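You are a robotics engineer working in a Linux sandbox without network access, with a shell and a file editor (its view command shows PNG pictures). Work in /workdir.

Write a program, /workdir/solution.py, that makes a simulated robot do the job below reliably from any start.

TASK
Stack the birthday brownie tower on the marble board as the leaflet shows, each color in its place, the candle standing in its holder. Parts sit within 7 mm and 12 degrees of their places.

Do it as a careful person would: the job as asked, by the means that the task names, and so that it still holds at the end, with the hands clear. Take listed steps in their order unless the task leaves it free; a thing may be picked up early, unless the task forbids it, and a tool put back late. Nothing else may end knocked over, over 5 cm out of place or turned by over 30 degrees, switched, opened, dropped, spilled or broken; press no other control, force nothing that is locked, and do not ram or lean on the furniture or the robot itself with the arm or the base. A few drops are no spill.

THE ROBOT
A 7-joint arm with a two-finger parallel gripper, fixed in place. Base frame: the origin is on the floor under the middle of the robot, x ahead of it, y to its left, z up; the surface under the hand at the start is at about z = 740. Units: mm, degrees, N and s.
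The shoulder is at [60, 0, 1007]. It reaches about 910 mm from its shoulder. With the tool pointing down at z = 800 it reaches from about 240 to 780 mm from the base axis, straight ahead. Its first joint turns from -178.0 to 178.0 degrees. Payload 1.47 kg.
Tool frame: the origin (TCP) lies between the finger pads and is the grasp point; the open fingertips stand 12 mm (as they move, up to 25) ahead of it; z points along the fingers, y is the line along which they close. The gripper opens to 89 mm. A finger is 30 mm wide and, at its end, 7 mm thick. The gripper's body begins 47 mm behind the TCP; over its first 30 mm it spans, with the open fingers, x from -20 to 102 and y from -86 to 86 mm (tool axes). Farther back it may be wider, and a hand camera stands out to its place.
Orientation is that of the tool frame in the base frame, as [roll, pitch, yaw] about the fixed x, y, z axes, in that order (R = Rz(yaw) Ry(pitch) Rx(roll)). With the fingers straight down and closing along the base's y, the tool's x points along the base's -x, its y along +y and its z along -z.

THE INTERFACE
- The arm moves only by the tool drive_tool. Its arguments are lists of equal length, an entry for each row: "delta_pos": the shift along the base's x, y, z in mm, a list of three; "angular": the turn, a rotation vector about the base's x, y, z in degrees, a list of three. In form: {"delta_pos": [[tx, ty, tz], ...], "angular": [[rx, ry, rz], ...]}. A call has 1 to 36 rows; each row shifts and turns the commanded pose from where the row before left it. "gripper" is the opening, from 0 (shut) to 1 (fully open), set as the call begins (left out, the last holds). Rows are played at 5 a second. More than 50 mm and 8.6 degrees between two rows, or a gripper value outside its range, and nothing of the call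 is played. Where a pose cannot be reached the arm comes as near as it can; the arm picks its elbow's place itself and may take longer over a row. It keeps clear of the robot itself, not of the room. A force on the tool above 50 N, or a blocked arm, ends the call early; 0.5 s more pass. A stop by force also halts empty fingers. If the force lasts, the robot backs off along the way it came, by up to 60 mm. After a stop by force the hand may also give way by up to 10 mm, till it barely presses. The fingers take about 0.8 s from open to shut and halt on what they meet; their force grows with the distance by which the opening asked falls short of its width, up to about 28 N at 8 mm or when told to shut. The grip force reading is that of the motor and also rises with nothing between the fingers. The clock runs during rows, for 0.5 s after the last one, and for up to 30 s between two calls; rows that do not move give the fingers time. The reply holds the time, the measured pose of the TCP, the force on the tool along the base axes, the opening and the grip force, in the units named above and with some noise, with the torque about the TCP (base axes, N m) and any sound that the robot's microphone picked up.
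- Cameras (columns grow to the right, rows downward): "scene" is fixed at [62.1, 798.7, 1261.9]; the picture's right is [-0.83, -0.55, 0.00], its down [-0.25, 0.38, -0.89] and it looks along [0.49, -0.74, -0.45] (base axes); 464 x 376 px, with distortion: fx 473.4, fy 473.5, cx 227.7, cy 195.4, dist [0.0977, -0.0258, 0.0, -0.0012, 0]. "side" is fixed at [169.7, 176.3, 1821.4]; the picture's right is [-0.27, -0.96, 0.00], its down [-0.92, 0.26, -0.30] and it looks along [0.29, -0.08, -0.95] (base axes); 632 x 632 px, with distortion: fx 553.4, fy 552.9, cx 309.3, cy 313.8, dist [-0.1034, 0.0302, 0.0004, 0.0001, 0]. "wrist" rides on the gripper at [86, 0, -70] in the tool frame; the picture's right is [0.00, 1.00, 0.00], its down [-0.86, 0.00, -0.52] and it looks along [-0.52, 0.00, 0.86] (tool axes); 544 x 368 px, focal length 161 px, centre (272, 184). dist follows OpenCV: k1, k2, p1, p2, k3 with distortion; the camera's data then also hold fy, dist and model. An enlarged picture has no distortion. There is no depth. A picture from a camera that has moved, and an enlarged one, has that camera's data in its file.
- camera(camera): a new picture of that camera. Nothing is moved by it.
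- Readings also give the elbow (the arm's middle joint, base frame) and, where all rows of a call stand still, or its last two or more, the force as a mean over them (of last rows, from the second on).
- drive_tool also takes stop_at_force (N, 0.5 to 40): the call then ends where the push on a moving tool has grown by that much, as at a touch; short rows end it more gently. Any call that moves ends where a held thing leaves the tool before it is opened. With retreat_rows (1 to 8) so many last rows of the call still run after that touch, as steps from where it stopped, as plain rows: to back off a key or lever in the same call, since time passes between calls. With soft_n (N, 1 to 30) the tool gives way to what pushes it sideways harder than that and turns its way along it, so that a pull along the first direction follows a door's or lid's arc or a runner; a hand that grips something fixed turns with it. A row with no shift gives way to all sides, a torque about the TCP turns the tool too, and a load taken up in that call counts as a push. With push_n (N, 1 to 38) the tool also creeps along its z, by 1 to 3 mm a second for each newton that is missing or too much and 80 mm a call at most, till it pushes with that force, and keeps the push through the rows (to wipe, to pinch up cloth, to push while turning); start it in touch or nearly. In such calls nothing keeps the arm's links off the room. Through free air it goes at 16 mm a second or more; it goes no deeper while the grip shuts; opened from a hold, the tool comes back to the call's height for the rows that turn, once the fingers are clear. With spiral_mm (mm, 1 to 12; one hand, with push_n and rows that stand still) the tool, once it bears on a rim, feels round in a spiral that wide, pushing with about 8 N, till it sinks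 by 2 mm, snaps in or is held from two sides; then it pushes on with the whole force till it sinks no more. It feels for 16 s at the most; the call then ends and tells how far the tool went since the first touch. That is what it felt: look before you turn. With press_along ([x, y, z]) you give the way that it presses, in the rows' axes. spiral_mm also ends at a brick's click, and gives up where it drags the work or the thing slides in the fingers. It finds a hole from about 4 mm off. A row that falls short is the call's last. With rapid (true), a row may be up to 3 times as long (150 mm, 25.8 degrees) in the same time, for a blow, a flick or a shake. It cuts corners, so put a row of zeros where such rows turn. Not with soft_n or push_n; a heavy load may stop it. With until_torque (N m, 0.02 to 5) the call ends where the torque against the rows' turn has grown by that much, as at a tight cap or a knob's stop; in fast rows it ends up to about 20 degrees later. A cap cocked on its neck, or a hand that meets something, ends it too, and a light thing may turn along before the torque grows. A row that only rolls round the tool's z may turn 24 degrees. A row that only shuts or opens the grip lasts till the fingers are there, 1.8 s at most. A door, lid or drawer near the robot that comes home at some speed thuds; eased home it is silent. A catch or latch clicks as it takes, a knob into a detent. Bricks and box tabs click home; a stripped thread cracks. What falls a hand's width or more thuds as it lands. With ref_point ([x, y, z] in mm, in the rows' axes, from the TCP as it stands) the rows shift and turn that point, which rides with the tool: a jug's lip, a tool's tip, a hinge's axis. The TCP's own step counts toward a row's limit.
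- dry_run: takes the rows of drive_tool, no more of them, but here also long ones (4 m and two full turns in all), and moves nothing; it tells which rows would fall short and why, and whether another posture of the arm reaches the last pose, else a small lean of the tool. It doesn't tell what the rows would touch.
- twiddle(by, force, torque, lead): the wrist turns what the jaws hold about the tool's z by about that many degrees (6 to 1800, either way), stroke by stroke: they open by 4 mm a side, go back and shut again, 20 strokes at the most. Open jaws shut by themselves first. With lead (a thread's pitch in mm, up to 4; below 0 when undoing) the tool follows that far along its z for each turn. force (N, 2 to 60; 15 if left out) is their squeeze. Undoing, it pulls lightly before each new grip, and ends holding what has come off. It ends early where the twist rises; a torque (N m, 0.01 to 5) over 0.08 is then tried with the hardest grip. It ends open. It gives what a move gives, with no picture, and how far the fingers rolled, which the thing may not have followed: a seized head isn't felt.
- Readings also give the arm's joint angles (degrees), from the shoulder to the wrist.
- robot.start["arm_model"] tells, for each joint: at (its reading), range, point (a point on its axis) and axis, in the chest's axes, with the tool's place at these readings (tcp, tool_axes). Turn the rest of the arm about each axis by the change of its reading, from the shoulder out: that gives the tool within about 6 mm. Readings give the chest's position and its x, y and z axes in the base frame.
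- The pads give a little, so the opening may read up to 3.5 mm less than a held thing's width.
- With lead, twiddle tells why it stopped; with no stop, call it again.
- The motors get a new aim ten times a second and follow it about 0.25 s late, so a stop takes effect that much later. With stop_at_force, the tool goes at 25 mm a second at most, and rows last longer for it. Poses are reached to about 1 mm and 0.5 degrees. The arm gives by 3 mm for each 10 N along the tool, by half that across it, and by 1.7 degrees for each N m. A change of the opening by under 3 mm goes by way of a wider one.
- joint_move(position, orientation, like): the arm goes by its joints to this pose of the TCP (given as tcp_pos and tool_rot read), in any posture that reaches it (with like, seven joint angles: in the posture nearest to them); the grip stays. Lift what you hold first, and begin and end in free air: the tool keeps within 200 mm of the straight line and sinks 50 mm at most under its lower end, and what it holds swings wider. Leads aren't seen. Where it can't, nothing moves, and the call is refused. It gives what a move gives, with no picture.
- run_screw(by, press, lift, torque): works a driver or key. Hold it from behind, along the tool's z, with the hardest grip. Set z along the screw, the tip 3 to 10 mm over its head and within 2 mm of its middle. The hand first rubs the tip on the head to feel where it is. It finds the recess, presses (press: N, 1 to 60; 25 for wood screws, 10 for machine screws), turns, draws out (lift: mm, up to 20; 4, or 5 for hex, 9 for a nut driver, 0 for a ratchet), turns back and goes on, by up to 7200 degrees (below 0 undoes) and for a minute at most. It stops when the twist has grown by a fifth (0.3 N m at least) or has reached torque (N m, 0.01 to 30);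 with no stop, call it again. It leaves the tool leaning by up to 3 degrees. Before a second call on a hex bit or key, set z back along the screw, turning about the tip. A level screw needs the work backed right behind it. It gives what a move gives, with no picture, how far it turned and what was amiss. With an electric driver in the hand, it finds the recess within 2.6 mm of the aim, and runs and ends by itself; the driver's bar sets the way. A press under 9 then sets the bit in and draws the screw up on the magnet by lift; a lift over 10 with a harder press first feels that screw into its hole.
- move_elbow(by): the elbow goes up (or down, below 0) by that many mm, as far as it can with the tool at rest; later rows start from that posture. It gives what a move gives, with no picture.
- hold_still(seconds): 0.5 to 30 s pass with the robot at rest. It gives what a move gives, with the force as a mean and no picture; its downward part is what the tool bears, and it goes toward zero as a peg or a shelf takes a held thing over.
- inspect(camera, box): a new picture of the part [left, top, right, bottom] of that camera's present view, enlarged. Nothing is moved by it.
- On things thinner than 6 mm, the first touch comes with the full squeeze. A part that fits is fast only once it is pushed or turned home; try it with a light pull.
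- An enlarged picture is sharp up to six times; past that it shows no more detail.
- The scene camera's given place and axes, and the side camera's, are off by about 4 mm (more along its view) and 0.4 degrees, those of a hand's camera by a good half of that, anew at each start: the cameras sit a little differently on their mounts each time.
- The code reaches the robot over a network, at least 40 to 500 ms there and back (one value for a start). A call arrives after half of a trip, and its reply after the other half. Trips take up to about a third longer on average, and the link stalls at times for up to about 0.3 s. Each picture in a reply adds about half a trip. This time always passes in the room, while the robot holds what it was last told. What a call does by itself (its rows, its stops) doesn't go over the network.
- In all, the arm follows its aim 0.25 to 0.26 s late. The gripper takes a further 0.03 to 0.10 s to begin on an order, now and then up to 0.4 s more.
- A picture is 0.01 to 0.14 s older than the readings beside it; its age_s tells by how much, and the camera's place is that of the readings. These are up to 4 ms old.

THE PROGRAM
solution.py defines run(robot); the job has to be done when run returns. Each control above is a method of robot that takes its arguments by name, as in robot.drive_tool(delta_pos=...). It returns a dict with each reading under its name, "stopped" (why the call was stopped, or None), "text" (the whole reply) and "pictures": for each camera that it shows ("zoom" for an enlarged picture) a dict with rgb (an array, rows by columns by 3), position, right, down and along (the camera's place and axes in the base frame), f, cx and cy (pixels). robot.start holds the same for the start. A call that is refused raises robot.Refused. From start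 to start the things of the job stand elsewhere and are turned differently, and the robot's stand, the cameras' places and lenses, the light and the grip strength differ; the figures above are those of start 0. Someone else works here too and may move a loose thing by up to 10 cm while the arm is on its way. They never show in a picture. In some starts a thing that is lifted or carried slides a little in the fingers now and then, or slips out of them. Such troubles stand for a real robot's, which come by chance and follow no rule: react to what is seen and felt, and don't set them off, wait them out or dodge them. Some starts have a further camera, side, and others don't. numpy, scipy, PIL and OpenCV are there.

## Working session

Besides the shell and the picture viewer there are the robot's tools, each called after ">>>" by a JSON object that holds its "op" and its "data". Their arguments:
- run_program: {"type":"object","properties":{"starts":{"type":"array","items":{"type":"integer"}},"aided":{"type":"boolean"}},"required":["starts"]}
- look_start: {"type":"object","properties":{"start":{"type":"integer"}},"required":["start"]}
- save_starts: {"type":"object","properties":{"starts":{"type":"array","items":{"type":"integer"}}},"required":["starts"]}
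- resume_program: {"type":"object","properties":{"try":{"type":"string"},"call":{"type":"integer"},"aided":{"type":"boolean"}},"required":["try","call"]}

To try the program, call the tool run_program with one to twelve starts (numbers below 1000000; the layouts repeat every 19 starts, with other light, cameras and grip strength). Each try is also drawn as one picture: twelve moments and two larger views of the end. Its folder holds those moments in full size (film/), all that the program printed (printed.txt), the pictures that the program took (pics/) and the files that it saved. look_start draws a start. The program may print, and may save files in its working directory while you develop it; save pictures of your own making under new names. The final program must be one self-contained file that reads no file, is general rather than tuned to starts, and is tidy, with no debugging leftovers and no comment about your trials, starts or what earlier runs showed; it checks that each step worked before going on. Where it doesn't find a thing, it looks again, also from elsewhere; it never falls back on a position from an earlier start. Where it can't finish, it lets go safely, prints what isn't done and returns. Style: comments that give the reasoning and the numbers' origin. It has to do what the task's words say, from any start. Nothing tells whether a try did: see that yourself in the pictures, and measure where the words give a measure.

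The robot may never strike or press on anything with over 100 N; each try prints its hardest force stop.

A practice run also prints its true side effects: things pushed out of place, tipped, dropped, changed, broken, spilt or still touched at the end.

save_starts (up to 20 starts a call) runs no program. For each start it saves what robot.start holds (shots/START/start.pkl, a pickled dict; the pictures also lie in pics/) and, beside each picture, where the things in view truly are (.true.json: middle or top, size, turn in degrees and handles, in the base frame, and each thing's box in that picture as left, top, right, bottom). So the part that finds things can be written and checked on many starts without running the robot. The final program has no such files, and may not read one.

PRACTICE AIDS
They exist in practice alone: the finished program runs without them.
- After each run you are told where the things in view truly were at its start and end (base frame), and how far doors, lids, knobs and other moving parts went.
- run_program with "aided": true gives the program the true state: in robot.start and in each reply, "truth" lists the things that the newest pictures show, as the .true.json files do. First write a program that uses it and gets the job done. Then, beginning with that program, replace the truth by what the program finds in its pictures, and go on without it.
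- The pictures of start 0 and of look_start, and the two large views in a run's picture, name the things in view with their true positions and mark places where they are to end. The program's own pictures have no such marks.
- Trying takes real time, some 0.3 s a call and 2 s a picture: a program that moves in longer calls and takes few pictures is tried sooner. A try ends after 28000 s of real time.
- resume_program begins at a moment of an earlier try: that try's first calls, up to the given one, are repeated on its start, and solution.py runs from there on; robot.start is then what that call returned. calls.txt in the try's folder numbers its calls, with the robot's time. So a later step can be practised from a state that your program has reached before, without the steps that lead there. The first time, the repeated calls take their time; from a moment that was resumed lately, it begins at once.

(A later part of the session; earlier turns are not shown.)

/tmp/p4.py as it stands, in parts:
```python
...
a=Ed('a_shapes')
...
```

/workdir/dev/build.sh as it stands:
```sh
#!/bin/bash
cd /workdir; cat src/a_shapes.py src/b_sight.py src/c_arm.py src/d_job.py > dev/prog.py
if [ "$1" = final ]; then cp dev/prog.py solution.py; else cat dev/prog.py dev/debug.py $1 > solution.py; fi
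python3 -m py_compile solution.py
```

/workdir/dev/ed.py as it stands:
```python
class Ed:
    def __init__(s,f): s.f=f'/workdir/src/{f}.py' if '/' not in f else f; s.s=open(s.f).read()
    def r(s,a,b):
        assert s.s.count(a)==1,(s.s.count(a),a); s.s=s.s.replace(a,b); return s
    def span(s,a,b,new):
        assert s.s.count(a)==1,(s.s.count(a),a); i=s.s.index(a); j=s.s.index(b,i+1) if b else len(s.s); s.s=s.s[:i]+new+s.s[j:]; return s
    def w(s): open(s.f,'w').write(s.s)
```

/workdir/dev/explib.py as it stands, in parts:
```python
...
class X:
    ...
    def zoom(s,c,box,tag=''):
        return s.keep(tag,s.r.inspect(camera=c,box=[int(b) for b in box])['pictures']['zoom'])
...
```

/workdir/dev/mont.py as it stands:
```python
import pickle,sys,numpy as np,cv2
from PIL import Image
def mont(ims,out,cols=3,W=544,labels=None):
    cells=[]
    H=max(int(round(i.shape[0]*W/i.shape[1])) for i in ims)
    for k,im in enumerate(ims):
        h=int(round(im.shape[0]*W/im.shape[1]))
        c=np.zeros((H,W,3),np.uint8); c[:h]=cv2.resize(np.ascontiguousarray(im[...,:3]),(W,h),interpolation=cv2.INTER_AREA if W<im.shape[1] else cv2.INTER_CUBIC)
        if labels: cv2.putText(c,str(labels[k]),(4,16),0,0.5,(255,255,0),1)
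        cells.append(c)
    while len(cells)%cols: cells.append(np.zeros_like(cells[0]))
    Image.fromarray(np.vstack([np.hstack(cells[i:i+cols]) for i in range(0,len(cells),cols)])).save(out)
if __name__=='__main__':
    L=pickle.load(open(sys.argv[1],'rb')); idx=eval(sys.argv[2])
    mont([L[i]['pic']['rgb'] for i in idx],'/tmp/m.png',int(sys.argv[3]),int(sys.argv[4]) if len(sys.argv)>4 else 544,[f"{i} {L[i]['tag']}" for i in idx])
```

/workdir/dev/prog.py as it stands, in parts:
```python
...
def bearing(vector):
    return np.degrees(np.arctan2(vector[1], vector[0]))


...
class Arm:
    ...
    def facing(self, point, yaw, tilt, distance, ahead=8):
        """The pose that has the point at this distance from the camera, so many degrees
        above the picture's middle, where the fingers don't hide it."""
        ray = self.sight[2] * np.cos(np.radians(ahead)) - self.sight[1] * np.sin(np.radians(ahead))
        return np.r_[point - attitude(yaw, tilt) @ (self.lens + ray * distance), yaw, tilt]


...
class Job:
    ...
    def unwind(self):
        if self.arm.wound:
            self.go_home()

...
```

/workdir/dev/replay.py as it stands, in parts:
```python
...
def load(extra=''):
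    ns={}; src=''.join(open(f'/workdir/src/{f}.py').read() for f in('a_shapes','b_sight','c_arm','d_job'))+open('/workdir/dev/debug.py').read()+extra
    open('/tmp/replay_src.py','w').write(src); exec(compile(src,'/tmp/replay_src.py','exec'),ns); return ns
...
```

View /workdir/runs/031_start200/film.png

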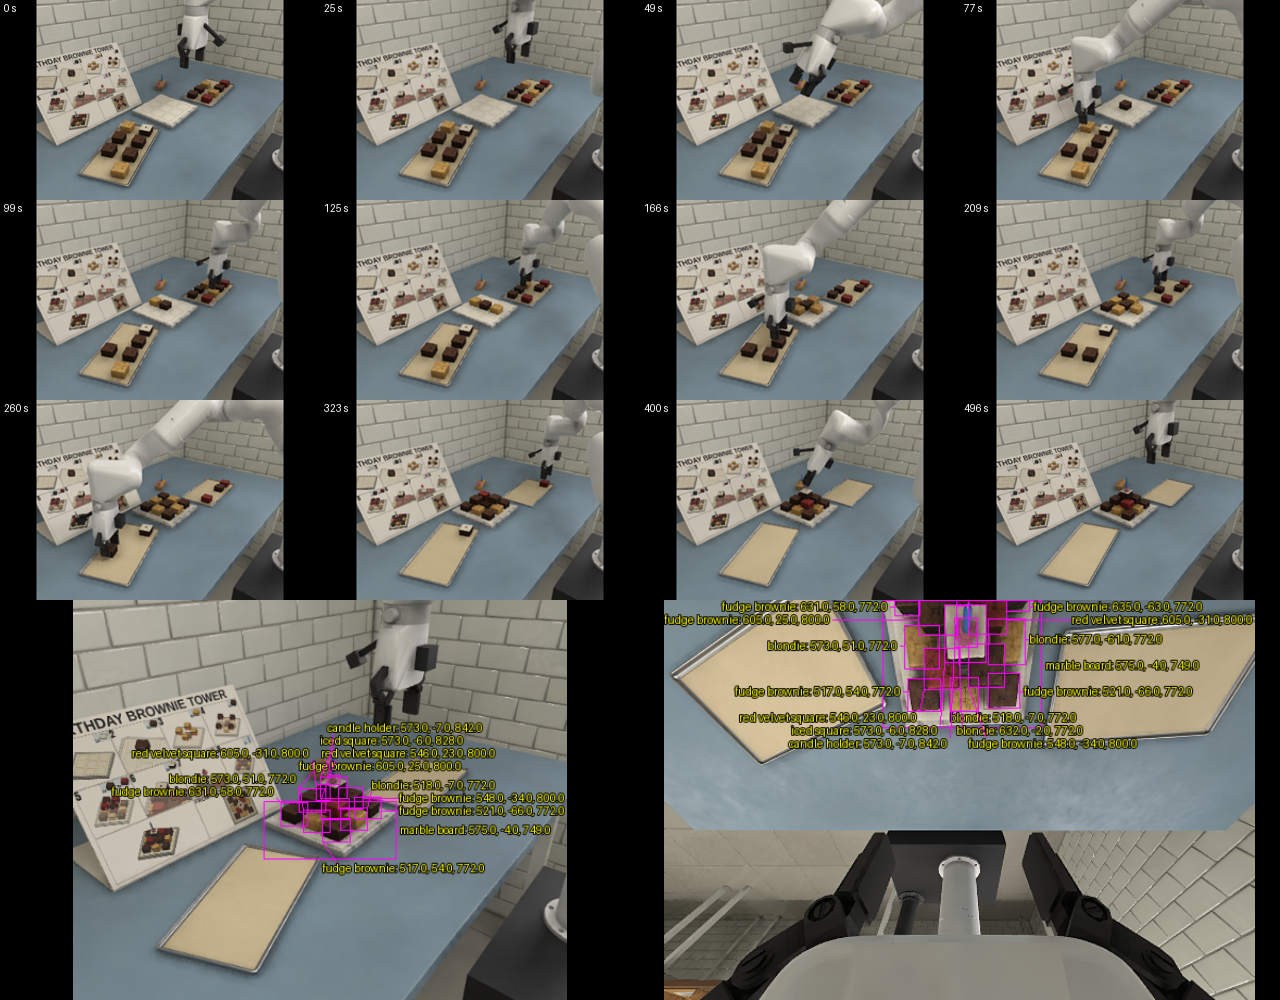

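```bash
cd /workdir; mkdir -p ends; cat > dev/score.py <<'E'
"""Scores end positions typed from run_program's output: ends/*.txt lines 'start: B x y yaw; F x y z yaw; ...'"""
import sys, numpy as np
PLAN=[("F",0,0,0),("Y",1,0,0),("Y",-1,0,0),("Y",0,1,0),("Y",0,-1,0),("F",1,1,0),("F",1,-1,0),("F",-1,1,0),("F",-1,-1,0),("F",.5,.5,1),("R",.5,-.5,1),("F",-.5,-.5,1),("R",-.5,.5,1),("I",0,0,2),("H",0,0,2.5)]
wrap=lambda a,p:(a+p/2)%p-p/2
for f in sys.argv[1:]:
  for line in open(f):
    if ':' not in line: continue
    s,rest=line.split(':'); T=[(w.split()[0],np.array(w.split()[1:],float)) for w in rest.split(';') if w.strip()]
    b=T[0][1]; a=np.radians(wrap(b[3],90)); R=np.array([[np.cos(a),-np.sin(a),0],[np.sin(a),np.cos(a),0],[0,0,1]])
    d=[];an=[]
    for k,x,y,l in PLAN:
        p=b[:3]+R@[57*x,57*y,9+28*(l+.5)]
        t=min((v for n,v in T if n==k),key=lambda v:np.linalg.norm(v[:3]-p))
        d.append(np.linalg.norm(t[:3]-p)); an.append(abs(wrap(t[3]-b[3],90))*(k!='H'))
    print(s,len(T),'max mm %.1f'%max(d),'max deg %.0f'%max(an),'OK' if max(d)<=7 and max(an)<=12 else 'FAIL',np.round(d,1).tolist())
E
cat > ends/031.txt <<'E'
200: B 575 -4 749 -88; F 631 58 772 -88; Y 573 51 772 2; Y 577 -61 772 2; Y 518 -7 772 -88; Y 632 -2 772 -88; F 635 -63 772 -88; F 605 25 800 -88; F 548 -34 800 -88; F 521 -66 772 -88; R 546 23 800 2; F 576 -4 772 -88; F 517 54 772 -88; R 605 -31 800 2; I 573 -6 828 -88; H 573 -7 842 -13
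201: B 582 2 749 -83; F 607 33 800 -84; Y 575 60 772 -174; Y 588 -54 772 -174; Y 525 -7 772 -84; Y 638 9 772 -84; F 583 1 772 -84; F 528 -61 772 -174; F 519 56 772 -84; F 558 -30 800 -84; R 552 30 800 -84; F 646 -51 772 -84; F 632 66 772 -84; R 612 -24 800 -174; I 581 4 828 -174; H 582 3 842 -117
202: B 629 18 749 -89; F 692 -36 772 2; Y 630 -37 772 -177; Y 626 73 772 2; Y 571 16 772 -88; Y 684 20 772 -88; F 630 18 772 -87; F 575 -41 772 -88; F 656 47 800 -87; F 570 76 772 -88; R 599 48 800 -88; F 602 -12 800 2; F 685 80 772 -87; R 658 -9 800 -178; I 629 18 828 -88; H 630 17 842 -32
203: B 629 12 749 -86; F 691 -43 772 -86; Y 625 71 772 -175; Y 634 -46 772 4; Y 571 8 772 -86; Y 684 17 772 -86; F 682 77 772 -85; F 657 44 800 -86; F 605 -21 800 4; F 578 -51 772 -86; R 600 42 800 -86; F 630 12 772 -86; F 569 68 772 -85; R 660 -15 800 -176; I 628 12 828 -86; H 628 12 842 2
204: B 578 -6 749 -93; F 631 -69 772 -93; Y 582 50 772 -3; Y 574 -63 772 -93; Y 519 -2 772 -94; Y 636 -9 772 -93; F 578 -6 772 -93; F 610 21 800 -93; F 550 -34 800 -93; F 520 -62 772 -94; R 552 27 800 -93; F 641 51 772 -93; F 525 57 772 -93; R 604 -35 800 -3; I 580 -6 828 -93; H 581 -7 842 -162
205: B 618 20 749 -89; F 619 20 772 -90; Y 619 -39 772 0; Y 618 75 772 0; Y 559 20 772 -90; Y 673 20 772 -89; F 676 -40 772 -89; F 591 -9 800 -90; F 646 49 800 -90; F 561 80 772 -90; R 591 52 800 -90; F 676 81 772 -90; F 562 -40 772 -90; R 647 -8 800 0; I 617 20 828 -90; H 617 20 842 -30
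E
python3 dev/score.py ends/031.txt; ls runs/031_start200/pics | tail -12
cat > dev/endpics.py <<'E'
import sys,glob,cv2,numpy as np
rows=[]
for r in sys.argv[1:]:
    P=sorted(glob.glob(f'runs/{r}/pics/*zoom*.png'))[-4:]
    ims=[cv2.resize(cv2.imread(p),(310,210),interpolation=cv2.INTER_AREA) for p in P]
    cv2.putText(ims[0],r,(4,16),0,0.55,(0,255,255),2)
    rows.append(np.hstack(ims))
cv2.imwrite('/tmp/m.png',np.vstack(rows))
E
python3 dev/endpics.py 031_start20{0,1,2,3,4,5}
```

```text
200 16 max mm 4.2 max deg 0 OK [1.0, 0.0, 1.0, 2.0, 0.0, 3.2, 4.2, 3.2, 3.2, 2.6, 0.7, 0.7, 0.7, 2.8, 3.6]
201 16 max mm 4.4 max deg 1 OK [1.4, 0.6, 2.1, 1.4, 1.1, 0.6, 3.4, 4.4, 4.4, 0.8, 2.1, 0.8, 3.6, 2.2, 1.0]
202 16 max mm 5.4 max deg 2 OK [1.0, 2.2, 1.4, 2.8, 2.0, 4.0, 5.4, 2.2, 2.2, 1.0, 1.0, 1.4, 2.2, 0.0, 1.4]
203 16 max mm 4.2 max deg 1 OK [1.0, 2.1, 1.1, 2.1, 1.5, 4.2, 2.4, 3.2, 2.9, 2.2, 0.8, 3.6, 3.8, 1.0, 1.0]
204 16 max mm 4.4 max deg 1 OK [0.0, 1.1, 2.3, 1.4, 1.0, 4.4, 3.2, 3.2, 2.8, 2.0, 1.4, 2.2, 3.2, 2.0, 3.2]
205 16 max mm 4.5 max deg 1 OK [1.0, 2.2, 2.2, 2.2, 2.0, 3.6, 4.0, 4.1, 2.0, 0.0, 0.0, 1.0, 4.5, 1.0, 1.0]
368_zoom.json
368_zoom.png
370_zoom.json
370_zoom.png
384_zoom.json
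384_zoom.png
387_zoom.json
387_zoom.png
390_zoom.json
390_zoom.png
392_zoom.json
392_zoom.png
```

View /tmp/m.png

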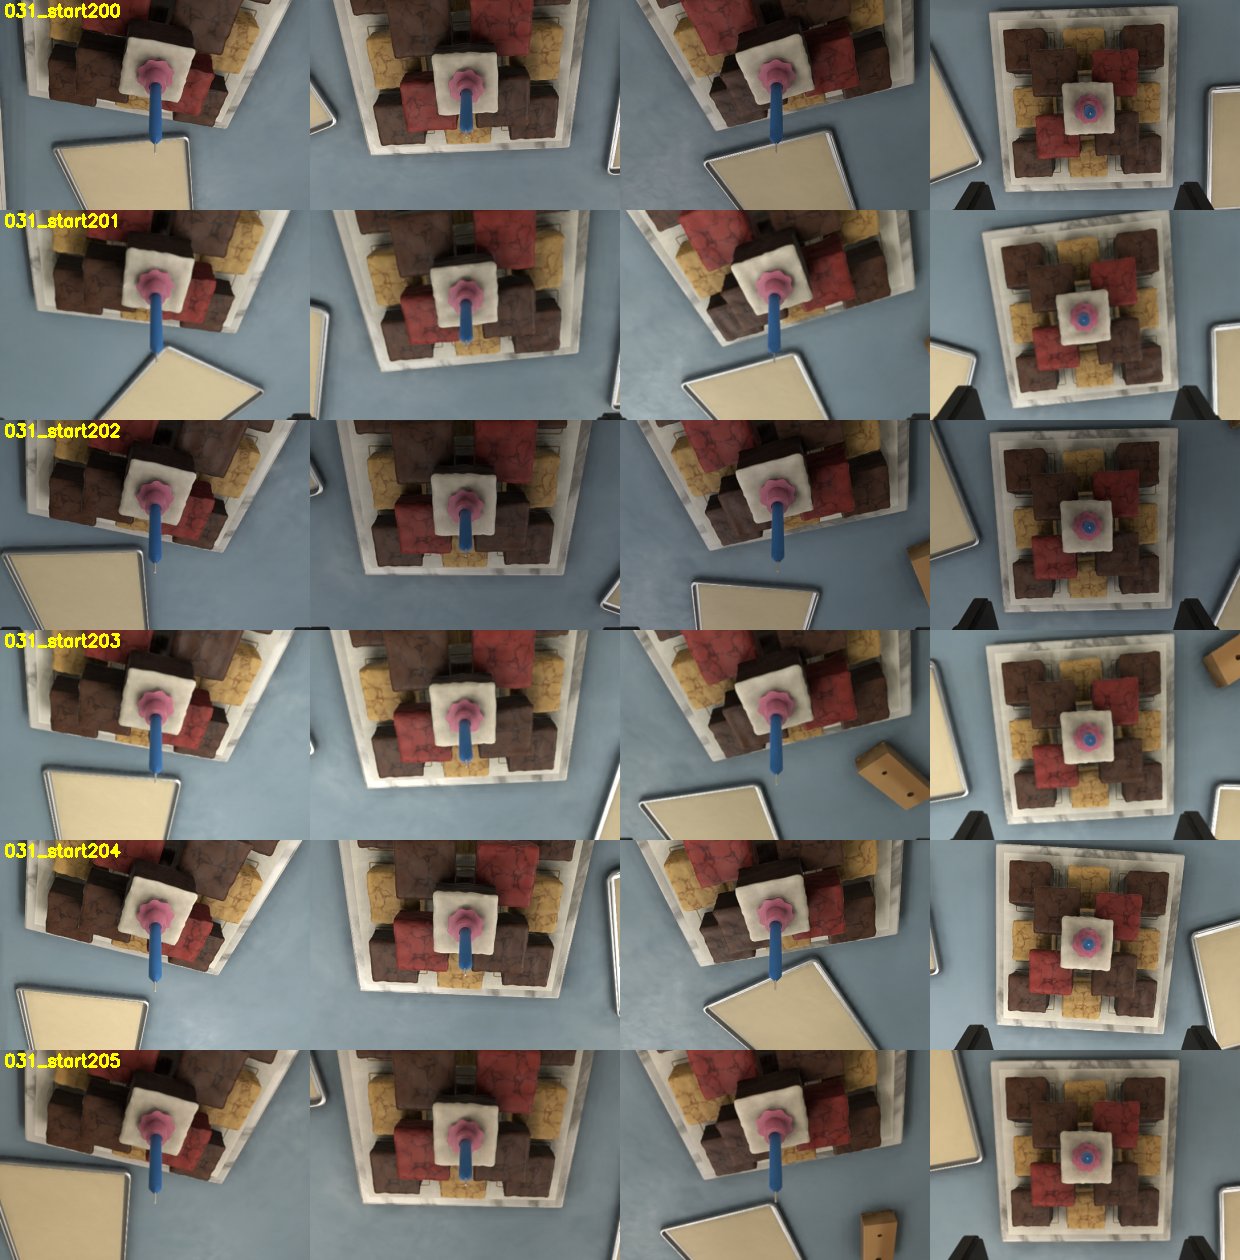

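```bash
cd /workdir; for r in 201 202; do echo == $r; grep -n -v -E "drive_tool$|inspect$|dry_run$" runs/031_start$r/calls.txt | cut -c1-200; done; cat runs/031_start202/pics/$(ls runs/031_start202/pics | grep json | sed -n 50p); cat dev/pics.py
```

```text
== 201
1:1 3.9 s joint_move
16:16 32.3 s joint_move
184:184 309.9 s hold_still
187:187 316.1 s joint_move
355:355 587.4 s joint_move
407:407 666.7 s hold_still
410:410 672.0 s joint_move
== 202
1:1 3.6 s joint_move
16:16 30.8 s joint_move
149:149 243.1 s hold_still
152:152 249.6 s joint_move
177:177 298.9 s hold_still
178:178 300.1 s hold_still
180:180 302.4 s hold_still
182:182 307.2 s joint_move
203:203 345.9 s hold_still
204:204 347.1 s hold_still
206:206 349.3 s hold_still
208:208 356.9 s joint_move
449:449 715.2 s joint_move
461:461 733.0 s hold_still
464:464 737.9 s joint_move
{"position": [449.9, -250.4, 1085.4], "right": [-0.8633, -0.5047, 0.001], "down": [-0.5047, 0.8633, 0.0051], "along": [-0.0034, 0.0039, -1.0], "f": 242.1, "cx": 272.0, "cy": 261.4, "age_s": 0.037}"""python3 dev/pics.py RUN from to [cols] [W]: montage of the pictures taken in those calls -> /tmp/m.png"""
import sys,pickle; sys.path.insert(0,'/workdir/dev')
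from mont import mont
from replay import record
s,rec=record(sys.argv[1]); a,b=int(sys.argv[2]),int(sys.argv[3])
P=[(i+1,list(r['pictures'].values())[0]['rgb']) for i,(n,k,r) in enumerate(rec) if r.get('pictures') and a<=i+1<=b]
mont([p for _,p in P],'/tmp/m.png',int(sys.argv[4]) if len(sys.argv)>4 else 3,int(sys.argv[5]) if len(sys.argv)>5 else 480,[i for i,_ in P])
```

View /workdir/runs/031_start202/film.png

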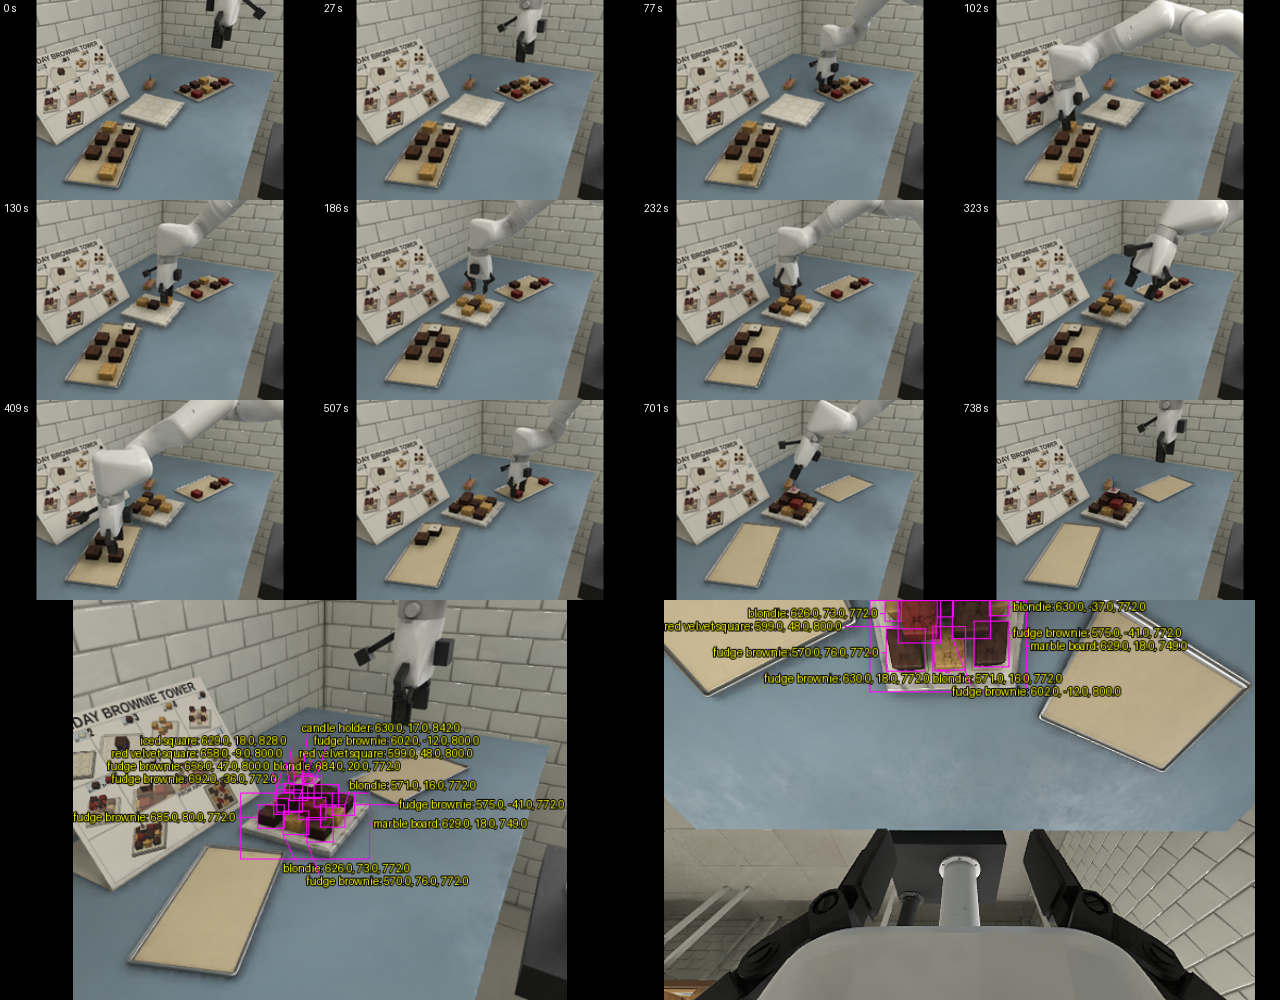

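```bash
cd /workdir; dev/build.sh; tail -3 solution.py
```

```text
        open('trace.txt', 'w').write('\n'.join(_LOG) + '\n')
        if type(robot).__name__ != 'Replay': _pk.dump((robot.start, _REC), open('rec.pkl', 'wb'))
        print(f"calls {len(_REC)} t {_TRUTH['time']:.0f} cpu {_time.process_time() - t0:.0f}")
```

>>> {"op": "run_program", "data": {"starts": [202,201], "aided": true}}

```text
start 202: the program ran to its end; ended at 549 s after 359 calls; force stops 0; side effects: none; picture: runs/032_start202/film.png
truly, at the start (base frame, mm): marble board middle [629.0, 18.0, 749.0], turned -89.0 degrees; fudge brownie middle [612.0, 271.0, 758.0], turned -73.0 degrees; blondie middle [529.0, -357.0, 758.0], turned -110.0 degrees; blondie middle [566.0, 409.0, 758.0], turned -70.0 degrees; blondie middle [483.0, -262.0, 758.0], turned -112.0 degrees; blondie middle [707.0, 225.0, 758.0], turned -75.0 degrees; fudge brownie middle [579.0, -220.0, 758.0], turned -107.0 degrees; fudge brownie middle [661.0, 364.0, 758.0], turned -70.0 degrees; fudge brownie middle [458.0, -331.0, 758.0], turned -110.0 degrees; fudge brownie middle [589.0, 340.0, 758.0], turned -69.0 degrees; red velvet square middle [433.0, -400.0, 758.0], turned -109.0 degrees; fudge brownie middle [684.0, 295.0, 758.0], turned -67.0 degrees; fudge brownie middle [554.0, -288.0, 758.0], turned -113.0 degrees; red velvet square middle [508.0, -194.0, 758.0], turned -109.0 degrees; iced square middle [635.0, 202.0, 758.0], turned -72.0 degrees; candle holder middle [767.0, -167.0, 762.0], turned -73.0 degrees
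truly, at the end (base frame, mm): marble board middle [629.0, 18.0, 749.0], turned -89.0 degrees; fudge brownie middle [691.0, -36.0, 772.0], turned 2.0 degrees; blondie middle [627.0, 75.0, 772.0], turned -178.0 degrees; blondie middle [630.0, -40.0, 772.0], turned 2.0 degrees; blondie middle [571.0, 16.0, 772.0], turned -88.0 degrees; blondie middle [686.0, 20.0, 772.0], turned -87.0 degrees; fudge brownie middle [629.0, 18.0, 772.0], turned -88.0 degrees; fudge brownie middle [658.0, 47.0, 800.0], turned -88.0 degrees; fudge brownie middle [602.0, -11.0, 800.0], turned -88.0 degrees; fudge brownie middle [570.0, 76.0, 772.0], turned -88.0 degrees; red velvet square middle [600.0, 48.0, 800.0], turned -88.0 degrees; fudge brownie middle [684.0, 80.0, 772.0], turned -88.0 degrees; fudge brownie middle [576.0, -43.0, 772.0], turned -88.0 degrees; red velvet square middle [658.0, -10.0, 800.0], turned -178.0 degrees; iced square middle [630.0, 18.0, 828.0], turned -88.0 degrees; candle holder middle [631.0, 18.0, 842.0], turned -33.0 degrees
The tower stands, with holder and candle.
off: 0.0 1.0 1.4 1.0 1.0 4.1 4.5 2.2 4.3 1.0 0.0 1.0 2.0 1.0 2.0
calls 358 t 549 cpu 24

start 201: the program ran to its end; ended at 553 s after 343 calls; force stops 0; side effects: none; picture: runs/032_start201/film.png
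truly, at the start (base frame, mm): marble board middle [582.0, 2.0, 749.0], turned -83.0 degrees; fudge brownie middle [449.0, 282.0, 758.0], turned -108.0 degrees; blondie middle [547.0, -344.0, 758.0], turned -83.0 degrees; blondie middle [491.0, 422.0, 758.0], turned -105.0 degrees; blondie middle [463.0, -280.0, 758.0], turned -86.0 degrees; blondie middle [501.0, 191.0, 758.0], turned -110.0 degrees; fudge brownie middle [531.0, -199.0, 758.0], turned -81.0 degrees; fudge brownie middle [543.0, 330.0, 758.0], turned -105.0 degrees; fudge brownie middle [472.0, -353.0, 758.0], turned -83.0 degrees; fudge brownie middle [470.0, 352.0, 758.0], turned -103.0 degrees; red velvet square middle [480.0, -425.0, 758.0], turned -83.0 degrees; fudge brownie middle [522.0, 261.0, 758.0], turned -102.0 degrees; fudge brownie middle [539.0, -272.0, 758.0], turned -86.0 degrees; red velvet square middle [455.0, -208.0, 758.0], turned -83.0 degrees; iced square middle [429.0, 212.0, 758.0], turned -107.0 degrees; candle holder middle [770.0, -123.0, 762.0], turned -118.0 degrees
truly, at the end (base frame, mm): marble board middle [582.0, 2.0, 749.0], turned -83.0 degrees; fudge brownie middle [533.0, -65.0, 772.0], turned -83.0 degrees; blondie middle [576.0, 60.0, 772.0], turned -173.0 degrees; blondie middle [589.0, -56.0, 772.0], turned -83.0 degrees; blondie middle [526.0, -5.0, 772.0], turned -83.0 degrees; blondie middle [637.0, 8.0, 772.0], turned -84.0 degrees; fudge brownie middle [583.0, 2.0, 772.0], turned -83.0 degrees; fudge brownie middle [608.0, 33.0, 800.0], turned -83.0 degrees; fudge brownie middle [515.0, 49.0, 772.0], turned -83.0 degrees; fudge brownie middle [556.0, -29.0, 800.0], turned -84.0 degrees; red velvet square middle [548.0, 26.0, 800.0], turned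 -173.0 degrees; fudge brownie middle [633.0, 68.0, 772.0], turned -173.0 degrees; fudge brownie middle [648.0, -48.0, 772.0], turned -173.0 degrees; red velvet square middle [614.0, -24.0, 800.0], turned -173.0 degrees; iced square middle [581.0, 1.0, 828.0], turned -83.0 degrees; candle holder middle [581.0, 1.0, 842.0], turned -118.0 degrees
The tower stands, with holder and candle.
off: 1.0 1.8 0.6 1.7 1.4 2.8 2.5 4.4 3.5 1.4 1.2 1.4 2.4 1.4 1.4
calls 342 t 552 cpu 18
```

```bash
cd /workdir; cat > dev/at.py <<'E'
"""python3 dev/at.py RUN a b: pictures of the calls a..b of a try without recorder"""
import sys,glob,json,cv2,numpy as np
r=sys.argv[1];a,b=map(int,sys.argv[2:4]); cols=int(sys.argv[4]) if len(sys.argv)>4 else 4
calls=[l.split() for l in open(f'runs/{r}/calls.txt')]
ins=[(int(c[0]),float(c[1])) for c in calls if c[3] in('inspect','camera')]
P=sorted(glob.glob(f'runs/{r}/pics/*zoom.png'))
print(len(ins),len(P))
ims=[]
for (n,t),p in zip(ins,P):
    if a<=n<=b:
        j=json.load(open(p[:-3]+'json')); print(n,t,p.split('/')[-1],j['position'],np.round(j['along'],2).tolist(),np.round(j['right'],2).tolist(),j['f'])
        im=cv2.resize(cv2.imread(p),(1240//cols,838//cols),interpolation=cv2.INTER_AREA); cv2.putText(im,str(n),(4,16),0,0.55,(0,255,255),2); ims.append(im)
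while len(ims)%cols: ims.append(ims[0]*0)
cv2.imwrite('/tmp/m.png',np.vstack([np.hstack(ims[i:i+cols]) for i in range(0,len(ims),cols)]))
E
sed -n 132,240p runs/031_start202/calls.txt | awk '{printf "%s:%s:%s  ", $1,$2,substr($4,1,5)}'; echo; python3 dev/at.py 031_start202 132 245
```

```text
132:218.0:drive  133:219.8:drive  134:220.0:dry_r  135:223.8:drive  136:224.0:inspe  137:225.8:drive  138:227.5:drive  139:230.8:drive  140:232.1:drive  141:233.8:drive  142:234.0:inspe  143:234.5:dry_r  144:238.0:drive  145:238.2:inspe  146:238.6:dry_r  147:239.9:drive  148:241.9:drive  149:243.1:hold_  150:244.6:drive  151:248.5:drive  152:249.6:joint  153:252.9:drive  154:253.1:inspe  155:256.3:drive  156:256.5:inspe  157:259.3:drive  158:259.5:inspe  159:262.3:drive  160:262.5:inspe  161:265.8:drive  162:266.0:inspe  163:274.5:drive  164:274.7:inspe  165:278.7:drive  166:278.9:inspe  167:286.9:drive  168:287.1:inspe  169:287.5:dry_r  170:290.6:drive  171:290.8:inspe  172:291.2:dry_r  173:294.7:drive  174:294.9:inspe  175:295.2:dry_r  176:297.7:drive  177:298.9:hold_  178:300.1:hold_  179:301.1:drive  180:302.4:hold_  181:306.1:drive  182:307.2:joint  183:310.5:drive  184:310.7:inspe  185:313.9:drive  186:314.1:inspe  187:317.0:drive  188:317.1:inspe  189:320.0:drive  190:320.2:inspe  191:323.4:drive  192:323.6:inspe  193:332.0:drive  194:332.2:inspe  195:332.6:dry_r  196:335.7:drive  197:335.9:inspe  198:336.2:dry_r  199:339.7:drive  200:339.9:inspe  201:340.2:dry_r  202:344.7:drive  203:345.9:hold_  204:347.1:hold_  205:348.1:drive  206:349.3:hold_  207:353.3:drive  208:356.9:joint  209:360.3:drive  210:360.5:inspe  211:363.7:drive  212:363.9:inspe  213:366.7:drive  214:366.9:inspe  215:369.7:drive  216:369.9:inspe  217:373.1:drive  218:373.4:inspe  219:381.6:drive  220:381.8:inspe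  221:385.9:drive  222:386.1:inspe  223:393.5:drive  224:393.7:inspe  225:394.1:dry_r  226:397.3:drive  227:397.5:inspe  228:397.8:dry_r  229:401.3:drive  230:401.5:inspe  231:401.8:dry_r  232:402.0:dry_r  233:404.9:drive  234:405.1:inspe  235:405.7:dry_r  236:409.0:drive  237:409.2:inspe  238:409.6:dry_r  239:410.9:drive  240:413.6:drive  
118 118
136 224.0 163_zoom.png [686.3, 48.0, 905.4] [0.02, -0.52, -0.86] [1.0, 0.04, -0.0] 214.1
142 234.0 170_zoom.png [686.9, 48.7, 899.4] [0.02, -0.52, -0.86] [1.0, 0.04, -0.0] 524.9
145 238.2 173_zoom.png [761.5, 328.7, 884.7] [-0.47, -0.2, -0.86] [0.4, -0.92, -0.01] 382.7
154 253.1 183_zoom.png [449.4, -250.7, 1085.5] [-0.0, 0.0, -1.0] [-0.86, -0.5, -0.0] 242.1
156 256.5 185_zoom.png [559.8, -260.1, 1085.5] [-0.01, 0.0, -1.0] [-0.0, -1.0, -0.0] 242.1
158 259.5 188_zoom.png [559.8, 0.7, 1084.4] [-0.0, -0.0, -1.0] [0.0, -1.0, 0.0] 241.1
160 262.5 190_zoom.png [559.9, 260.5, 1085.0] [-0.0, -0.0, -1.0] [0.0, -1.0, 0.0] 242.1
162 266.0 192_zoom.png [447.6, 250.3, 1085.9] [0.0, 0.0, -1.0] [0.87, -0.5, 0.0] 243.1
164 274.7 195_zoom.png [679.4, 250.8, 1085.6] [-0.0, -0.0, -1.0] [-0.0, -1.0, 0.0] 242.1
166 278.9 197_zoom.png [678.2, -250.5, 1086.4] [-0.0, -0.0, -1.0] [-0.0, -1.0, 0.0] 243.6
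168 287.1 199_zoom.png [631.1, 17.3, 1031.7] [-0.16, 0.0, -0.99] [-0.0, -1.0, -0.0] 413.6
171 290.8 203_zoom.png [753.7, 204.6, 904.6] [-0.45, 0.57, -0.69] [-0.78, -0.62, 0.0] 580.7
174 294.9 206_zoom.png [748.1, 324.0, 929.6] [-0.47, -0.2, -0.86] [0.4, -0.92, -0.0] 575.9
184 310.7 217_zoom.png [449.9, -250.4, 1085.4] [-0.0, 0.0, -1.0] [-0.86, -0.5, 0.0] 242.1
186 314.1 219_zoom.png [559.6, -259.1, 1085.4] [-0.0, -0.0, -1.0] [-0.0, -1.0, 0.0] 242.1
188 317.1 221_zoom.png [559.5, 0.4, 1085.4] [-0.0, -0.0, -1.0] [0.0, -1.0, 0.0] 242.1
190 320.2 223_zoom.png [559.3, 258.6, 1084.4] [-0.0, 0.0, -1.0] [-0.0, -1.0, -0.0] 241.6
192 323.6 226_zoom.png [447.7, 250.3, 1085.9] [0.0, -0.0, -1.0] [0.86, -0.5, 0.0] 243.1
194 332.2 228_zoom.png [631.6, 15.7, 1031.1] [-0.16, 0.0, -0.99] [-0.0, -1.0, -0.0] 411.7
197 335.9 231_zoom.png [753.1, 205.7, 904.1] [-0.45, 0.57, -0.69] [-0.78, -0.62, -0.0] 575.9
200 339.9 234_zoom.png [748.8, 324.9, 928.7] [-0.47, -0.21, -0.86] [0.4, -0.92, -0.0] 573.1
210 360.5 245_zoom.png [449.8, -250.2, 1085.0] [-0.0, 0.0, -1.0] [-0.86, -0.51, -0.0] 242.1
212 363.9 248_zoom.png [559.6, -260.6, 1085.7] [-0.0, 0.01, -1.0] [-0.0, -1.0, -0.01] 242.9
214 366.9 250_zoom.png [559.6, 0.4, 1085.8] [-0.0, 0.0, -1.0] [-0.0, -1.0, -0.0] 242.9
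216 369.9 252_zoom.png [560.5, 259.2, 1085.7] [-0.0, 0.0, -1.0] [-0.0, -1.0, -0.0] 242.1
218 373.4 254_zoom.png [448.8, 250.5, 1086.3] [0.0, -0.0, -1.0] [0.86, -0.5, 0.0] 243.1
220 381.8 256_zoom.png [678.9, 248.9, 1085.8] [-0.0, 0.0, -1.0] [-0.0, -1.0, -0.0] 242.1
222 386.1 259_zoom.png [679.1, -251.0, 1085.8] [-0.0, 0.0, -1.0] [-0.0, -1.0, -0.0] 242.9
224 393.7 261_zoom.png [631.1, 16.6, 1031.8] [-0.16, 0.0, -0.99] [-0.0, -1.0, -0.0] 411.9
227 397.5 264_zoom.png [755.5, 206.3, 904.7] [-0.45, 0.57, -0.69] [-0.78, -0.62, -0.0] 576.9
230 401.5 267_zoom.png [749.7, 325.3, 928.6] [-0.47, -0.2, -0.86] [0.4, -0.92, -0.0] 573.1
234 405.1 271_zoom.png [604.3, 333.1, 923.3] [-0.17, 0.09, -0.98] [-0.45, -0.9, -0.01] 459.8
237 409.2 275_zoom.png [664.0, 372.0, 885.4] [-0.48, -0.19, -0.86] [0.38, -0.92, -0.0] 382.7
244 418.9 282_zoom.png [652.3, 78.8, 904.8] [-0.52, -0.03, -0.85] [0.04, -1.0, 0.0] 213.9
```

View /tmp/m.png

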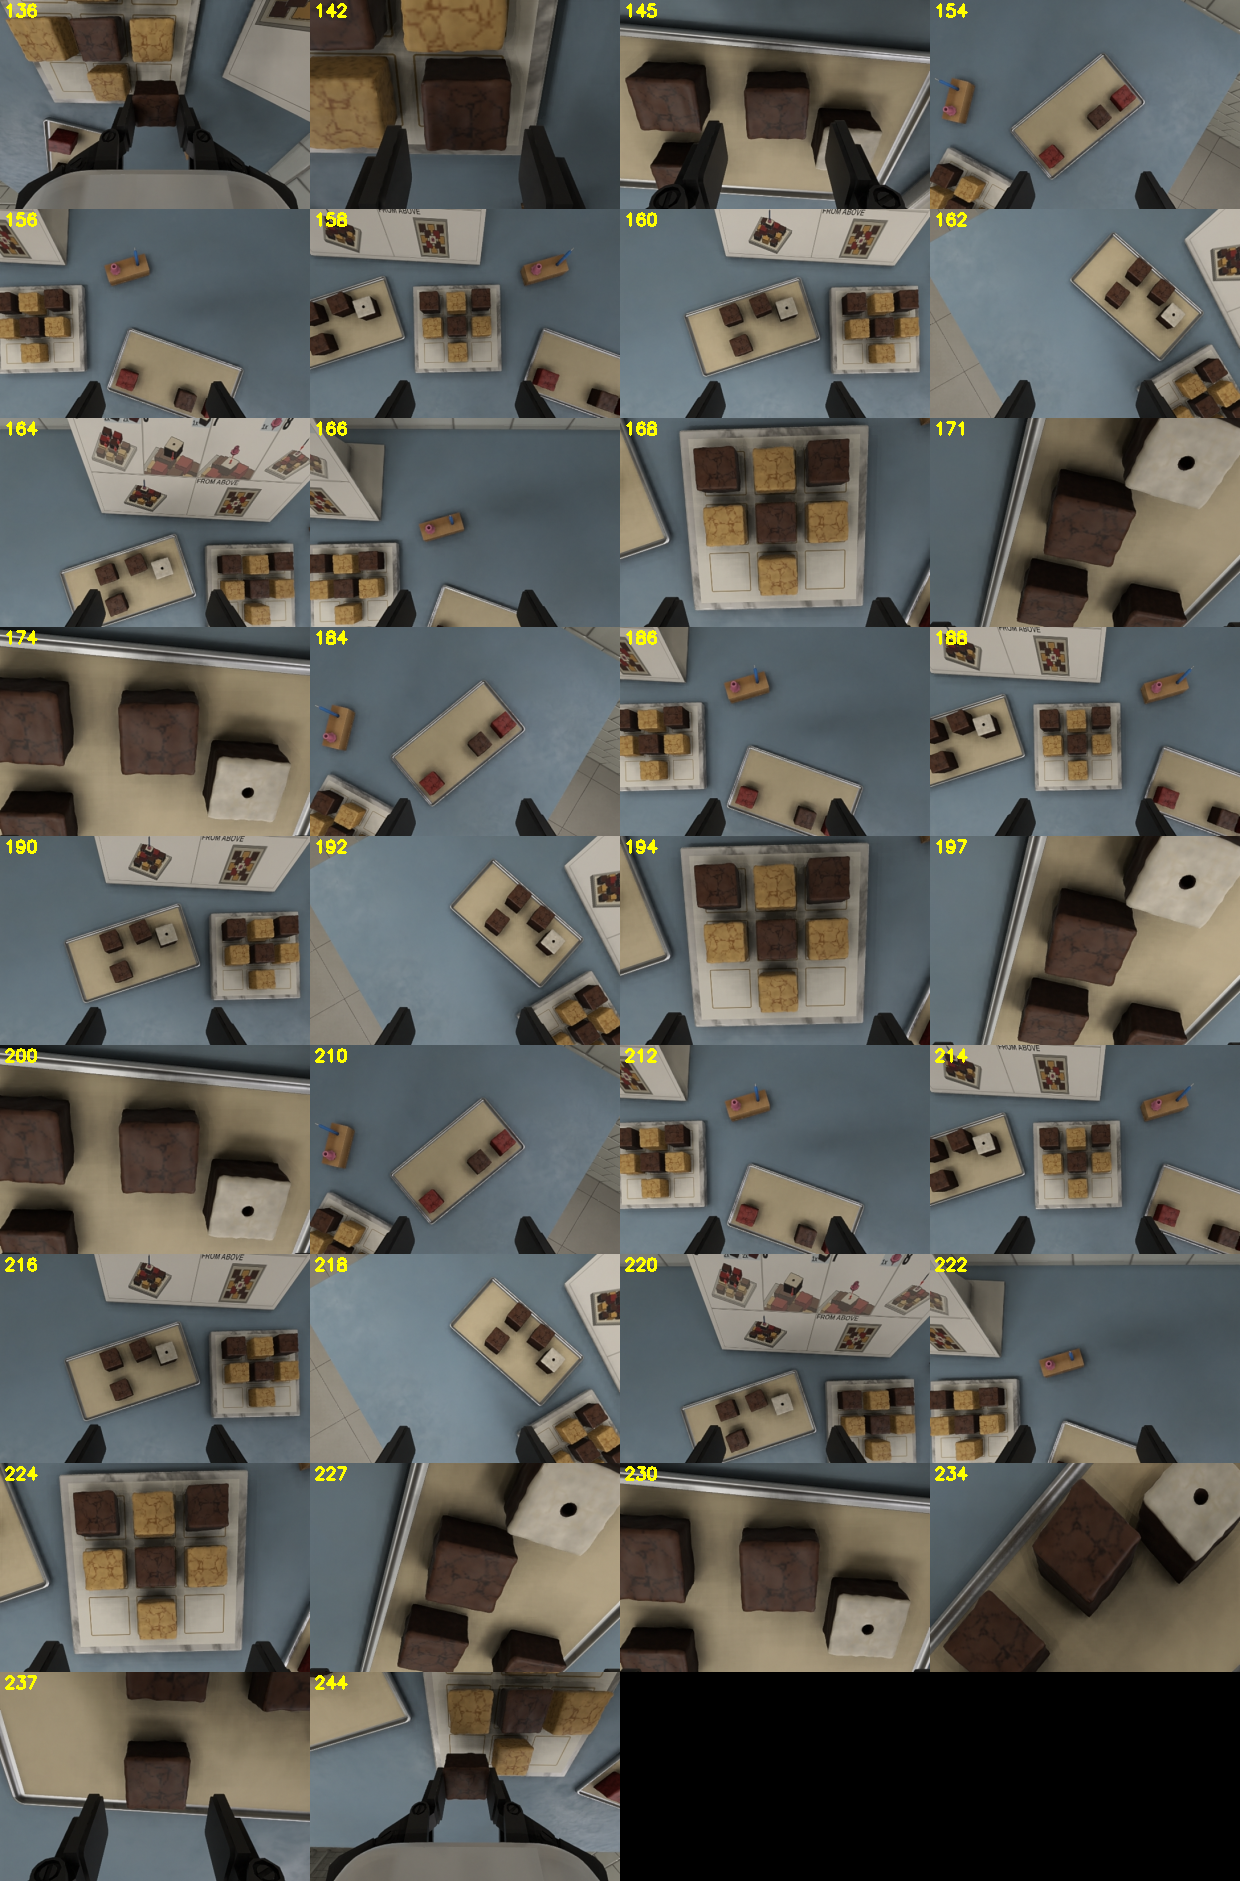

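```bash
cd /workdir; cat > solution.py <<'E'
def run(robot):
    print(robot.start["text"][:1200])
E
cat > /tmp/p.py <<'E'
import numpy as np
ns={}; exec(open('/workdir/dev/good6_final.py').read(),ns)
att=ns['attitude']
lens=np.array([85.63,0,-70.15]); sight=np.array([[0,1,0],[-.86,0,-.52],[-.52,0,.86]])
for yaw,tilt,ahead in ((-75,-15,8),(0,0,8),(75,-15,8),(-50,20,38)):
    ray=sight[2]*np.cos(np.radians(ahead))-sight[1]*np.sin(np.radians(ahead))
    p=np.array([684,295,758.]); y=23.3+yaw
    pos=p-att(y,tilt)@(lens+ray*190)
    print(yaw,tilt,pos.round(),np.linalg.norm(pos-att(y,tilt)[:,2]*250-[60,0,1007]).round())
E
python3 /tmp/p.py
```

```text
-75 -15 [695. 282. 863.] 720.0
0 0 [674. 291. 863.] 688.0
75 -15 [682. 312. 863.] 725.0
-50 20 [557. 359. 833.] 582.0
```

>>> {"op": "resume_program", "data": {"try": "031_start202", "call": 176}}

```text
start 202: the program ran to its end; ended at 298 s after 0 calls; force stops 0; side effects: none; picture: runs/033_start202/film.png
truly, at the start (base frame, mm): marble board middle [629.0, 18.0, 749.0], turned -89.0 degrees; fudge brownie middle [612.0, 271.0, 758.0], turned -73.0 degrees; blondie middle [529.0, -357.0, 758.0], turned -110.0 degrees; blondie middle [566.0, 409.0, 758.0], turned -70.0 degrees; blondie middle [483.0, -262.0, 758.0], turned -112.0 degrees; blondie middle [707.0, 225.0, 758.0], turned -75.0 degrees; fudge brownie middle [579.0, -220.0, 758.0], turned -107.0 degrees; fudge brownie middle [661.0, 364.0, 758.0], turned -70.0 degrees; fudge brownie middle [458.0, -331.0, 758.0], turned -110.0 degrees; fudge brownie middle [589.0, 340.0, 758.0], turned -69.0 degrees; red velvet square middle [433.0, -400.0, 758.0], turned -109.0 degrees; fudge brownie middle [684.0, 295.0, 758.0],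 turned -67.0 degrees; fudge brownie middle [554.0, -288.0, 758.0], turned -113.0 degrees; red velvet square middle [508.0, -194.0, 758.0], turned -109.0 degrees; iced square middle [635.0, 202.0, 758.0], turned -72.0 degrees; candle holder middle [767.0, -167.0, 762.0], turned -73.0 degrees
truly, at the end (base frame, mm): marble board middle [629.0, 18.0, 749.0], turned -89.0 degrees; fudge brownie middle [692.0, -36.0, 772.0], turned 2.0 degrees; blondie middle [630.0, -37.0, 772.0], turned -177.0 degrees; blondie middle [626.0, 73.0, 772.0], turned 2.0 degrees; blondie middle [571.0, 16.0, 772.0], turned -88.0 degrees; blondie middle [684.0, 20.0, 772.0], turned -88.0 degrees; fudge brownie middle [630.0, 18.0, 772.0], turned -87.0 degrees; fudge brownie middle [661.0, 364.0, 758.0], turned -70.0 degrees; fudge brownie middle [458.0, -331.0, 758.0], turned -110.0 degrees; fudge brownie middle [589.0, 340.0, 758.0], turned -69.0 degrees; red velvet square middle [433.0, -400.0, 758.0], turned -109.0 degrees; fudge brownie middle [684.0, 295.0, 758.0], turned -67.0 degrees; fudge brownie middle [685.0, 80.0, 772.0], turned -87.0 degrees; red velvet square middle [508.0, -194.0, 758.0], turned -109.0 degrees; iced square middle [676.0, 234.0, 758.0], turned -71.0 degrees; candle holder middle [767.0, -167.0, 762.0], turned -73.0 degrees
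t: 297.7
tcp_pos: [676.9, 301.9, 858.9]
tool_rot: [179.8, 9.8, 72.4]
contact_force: [-0.3, -0.4, 0.6]
wrist_torque: [0.0, 0.0, 0.02]
gripper_width: 88.5
grasp_force: 0.1
joint angles: [26.0, 70.9, 12.9, 22.8, -18.8, 94.1, -41.4]
elbow: [317.1, 140.9, 1055.2]
out of reach, approached as far as the arm can: row 8 (row 8: the arm is stretched; short by 2.0 mm and 4.0 degrees)
joints allow a turn about the tool's z of: [220.0, -130.0]
chest position: [0.0, -0.0, 1007.0]
chest axes: [[1.0, 0.0, 0.0], [0.0, 1.0, 0.0], [0.0, 0.0, 1.0]]
```

```bash
cd /workdir; python3 - <<'E'
import sys; sys.path.insert(0,'dev')
from ed import Ed
Ed('d_job').r('''        views = []
        outward = bearing(body.centre)
        self.unwind()
        for yaw, tilt, ahead in ((-75, -15, 8), (0, 0, 8), (75, -15, 8), (-50, 20, 38), (50, 20, 38), (0, 20, 38),
                                 (-25, 30, 32), (25, 30, 32)):
            pose = self.arm.facing(body.centre, outward + yaw, tilt, 190, ahead)
''','''        views = []
        poses = [self.arm.facing(body.centre, bearing(body.centre) + yaw, tilt, 190, ahead)
                 for yaw, tilt, ahead in ((-75, -15, 8), (0, 0, 8), (75, -15, 8), (-50, 20, 38), (50, 20, 38),
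                                          (0, 20, 38), (-25, 30, 32), (25, 30, 32))]
        self.unwind()
        for pose in sorted(poses, key=self.arm.stretched):
''').w()
E
dev/build.sh final; python3 dev/at.py 031_start201 165 225
```

```text
101 101
167 283.8 199_zoom.png [537.6, -150.4, 904.0] [-0.05, 0.51, -0.86] [-0.99, -0.11, -0.0] 203.8
173 294.2 205_zoom.png [535.5, -148.1, 899.3] [-0.05, 0.51, -0.86] [-0.99, -0.11, -0.0] 502.7
175 298.9 208_zoom.png [588.1, 2.8, 1038.9] [-0.16, 0.0, -0.99] [-0.0, -1.0, -0.0] 413.6
177 301.2 210_zoom.png [588.1, 2.9, 1038.9] [-0.16, 0.0, -0.99] [-0.0, -1.0, -0.0] 413.6
180 304.7 213_zoom.png [721.2, 71.6, 900.3] [-0.51, -0.06, -0.86] [0.11, -0.99, 0.0] 370.0
189 319.7 223_zoom.png [455.4, -251.3, 1094.2] [-0.0, -0.0, -1.0] [-0.86, -0.5, 0.0] 243.6
191 323.3 225_zoom.png [562.5, -256.4, 1093.9] [-0.0, 0.0, -1.0] [-0.0, -1.0, -0.0] 242.9
193 326.5 227_zoom.png [565.1, 3.6, 1092.4] [-0.0, 0.0, -1.0] [-0.0, -1.0, -0.0] 242.9
195 329.7 229_zoom.png [563.3, 262.5, 1092.1] [-0.0, 0.0, -1.0] [-0.0, -1.0, -0.0] 242.1
197 333.2 232_zoom.png [448.4, 253.7, 1093.1] [0.0, 0.0, -1.0] [0.87, -0.5, 0.0] 243.1
199 341.1 234_zoom.png [682.6, 251.7, 1092.8] [-0.0, 0.0, -1.0] [-0.0, -1.0, -0.0] 242.9
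201 345.5 236_zoom.png [682.5, -249.0, 1092.3] [-0.0, 0.0, -1.0] [-0.0, -1.0, -0.0] 242.2
204 354.5 240_zoom.png [679.7, -50.8, 922.4] [-0.25, 0.67, -0.7] [-0.94, -0.35, 0.0] 580.7
207 358.8 243_zoom.png [711.5, 72.9, 947.7] [-0.51, -0.05, -0.86] [0.1, -1.0, 0.0] 575.9
210 363.1 246_zoom.png [652.0, 182.2, 921.0] [-0.12, -0.71, -0.69] [0.99, -0.16, -0.0] 570.3
212 367.6 248_zoom.png [589.6, 4.7, 1039.1] [-0.16, -0.0, -0.99] [0.0, -1.0, 0.0] 415.6
214 369.9 250_zoom.png [589.6, 4.7, 1039.1] [-0.16, -0.0, -0.99] [0.0, -1.0, 0.0] 414.8
217 374.9 254_zoom.png [647.1, -23.0, 900.2] [-0.06, 0.51, -0.86] [-0.99, -0.11, 0.0] 370.0
```

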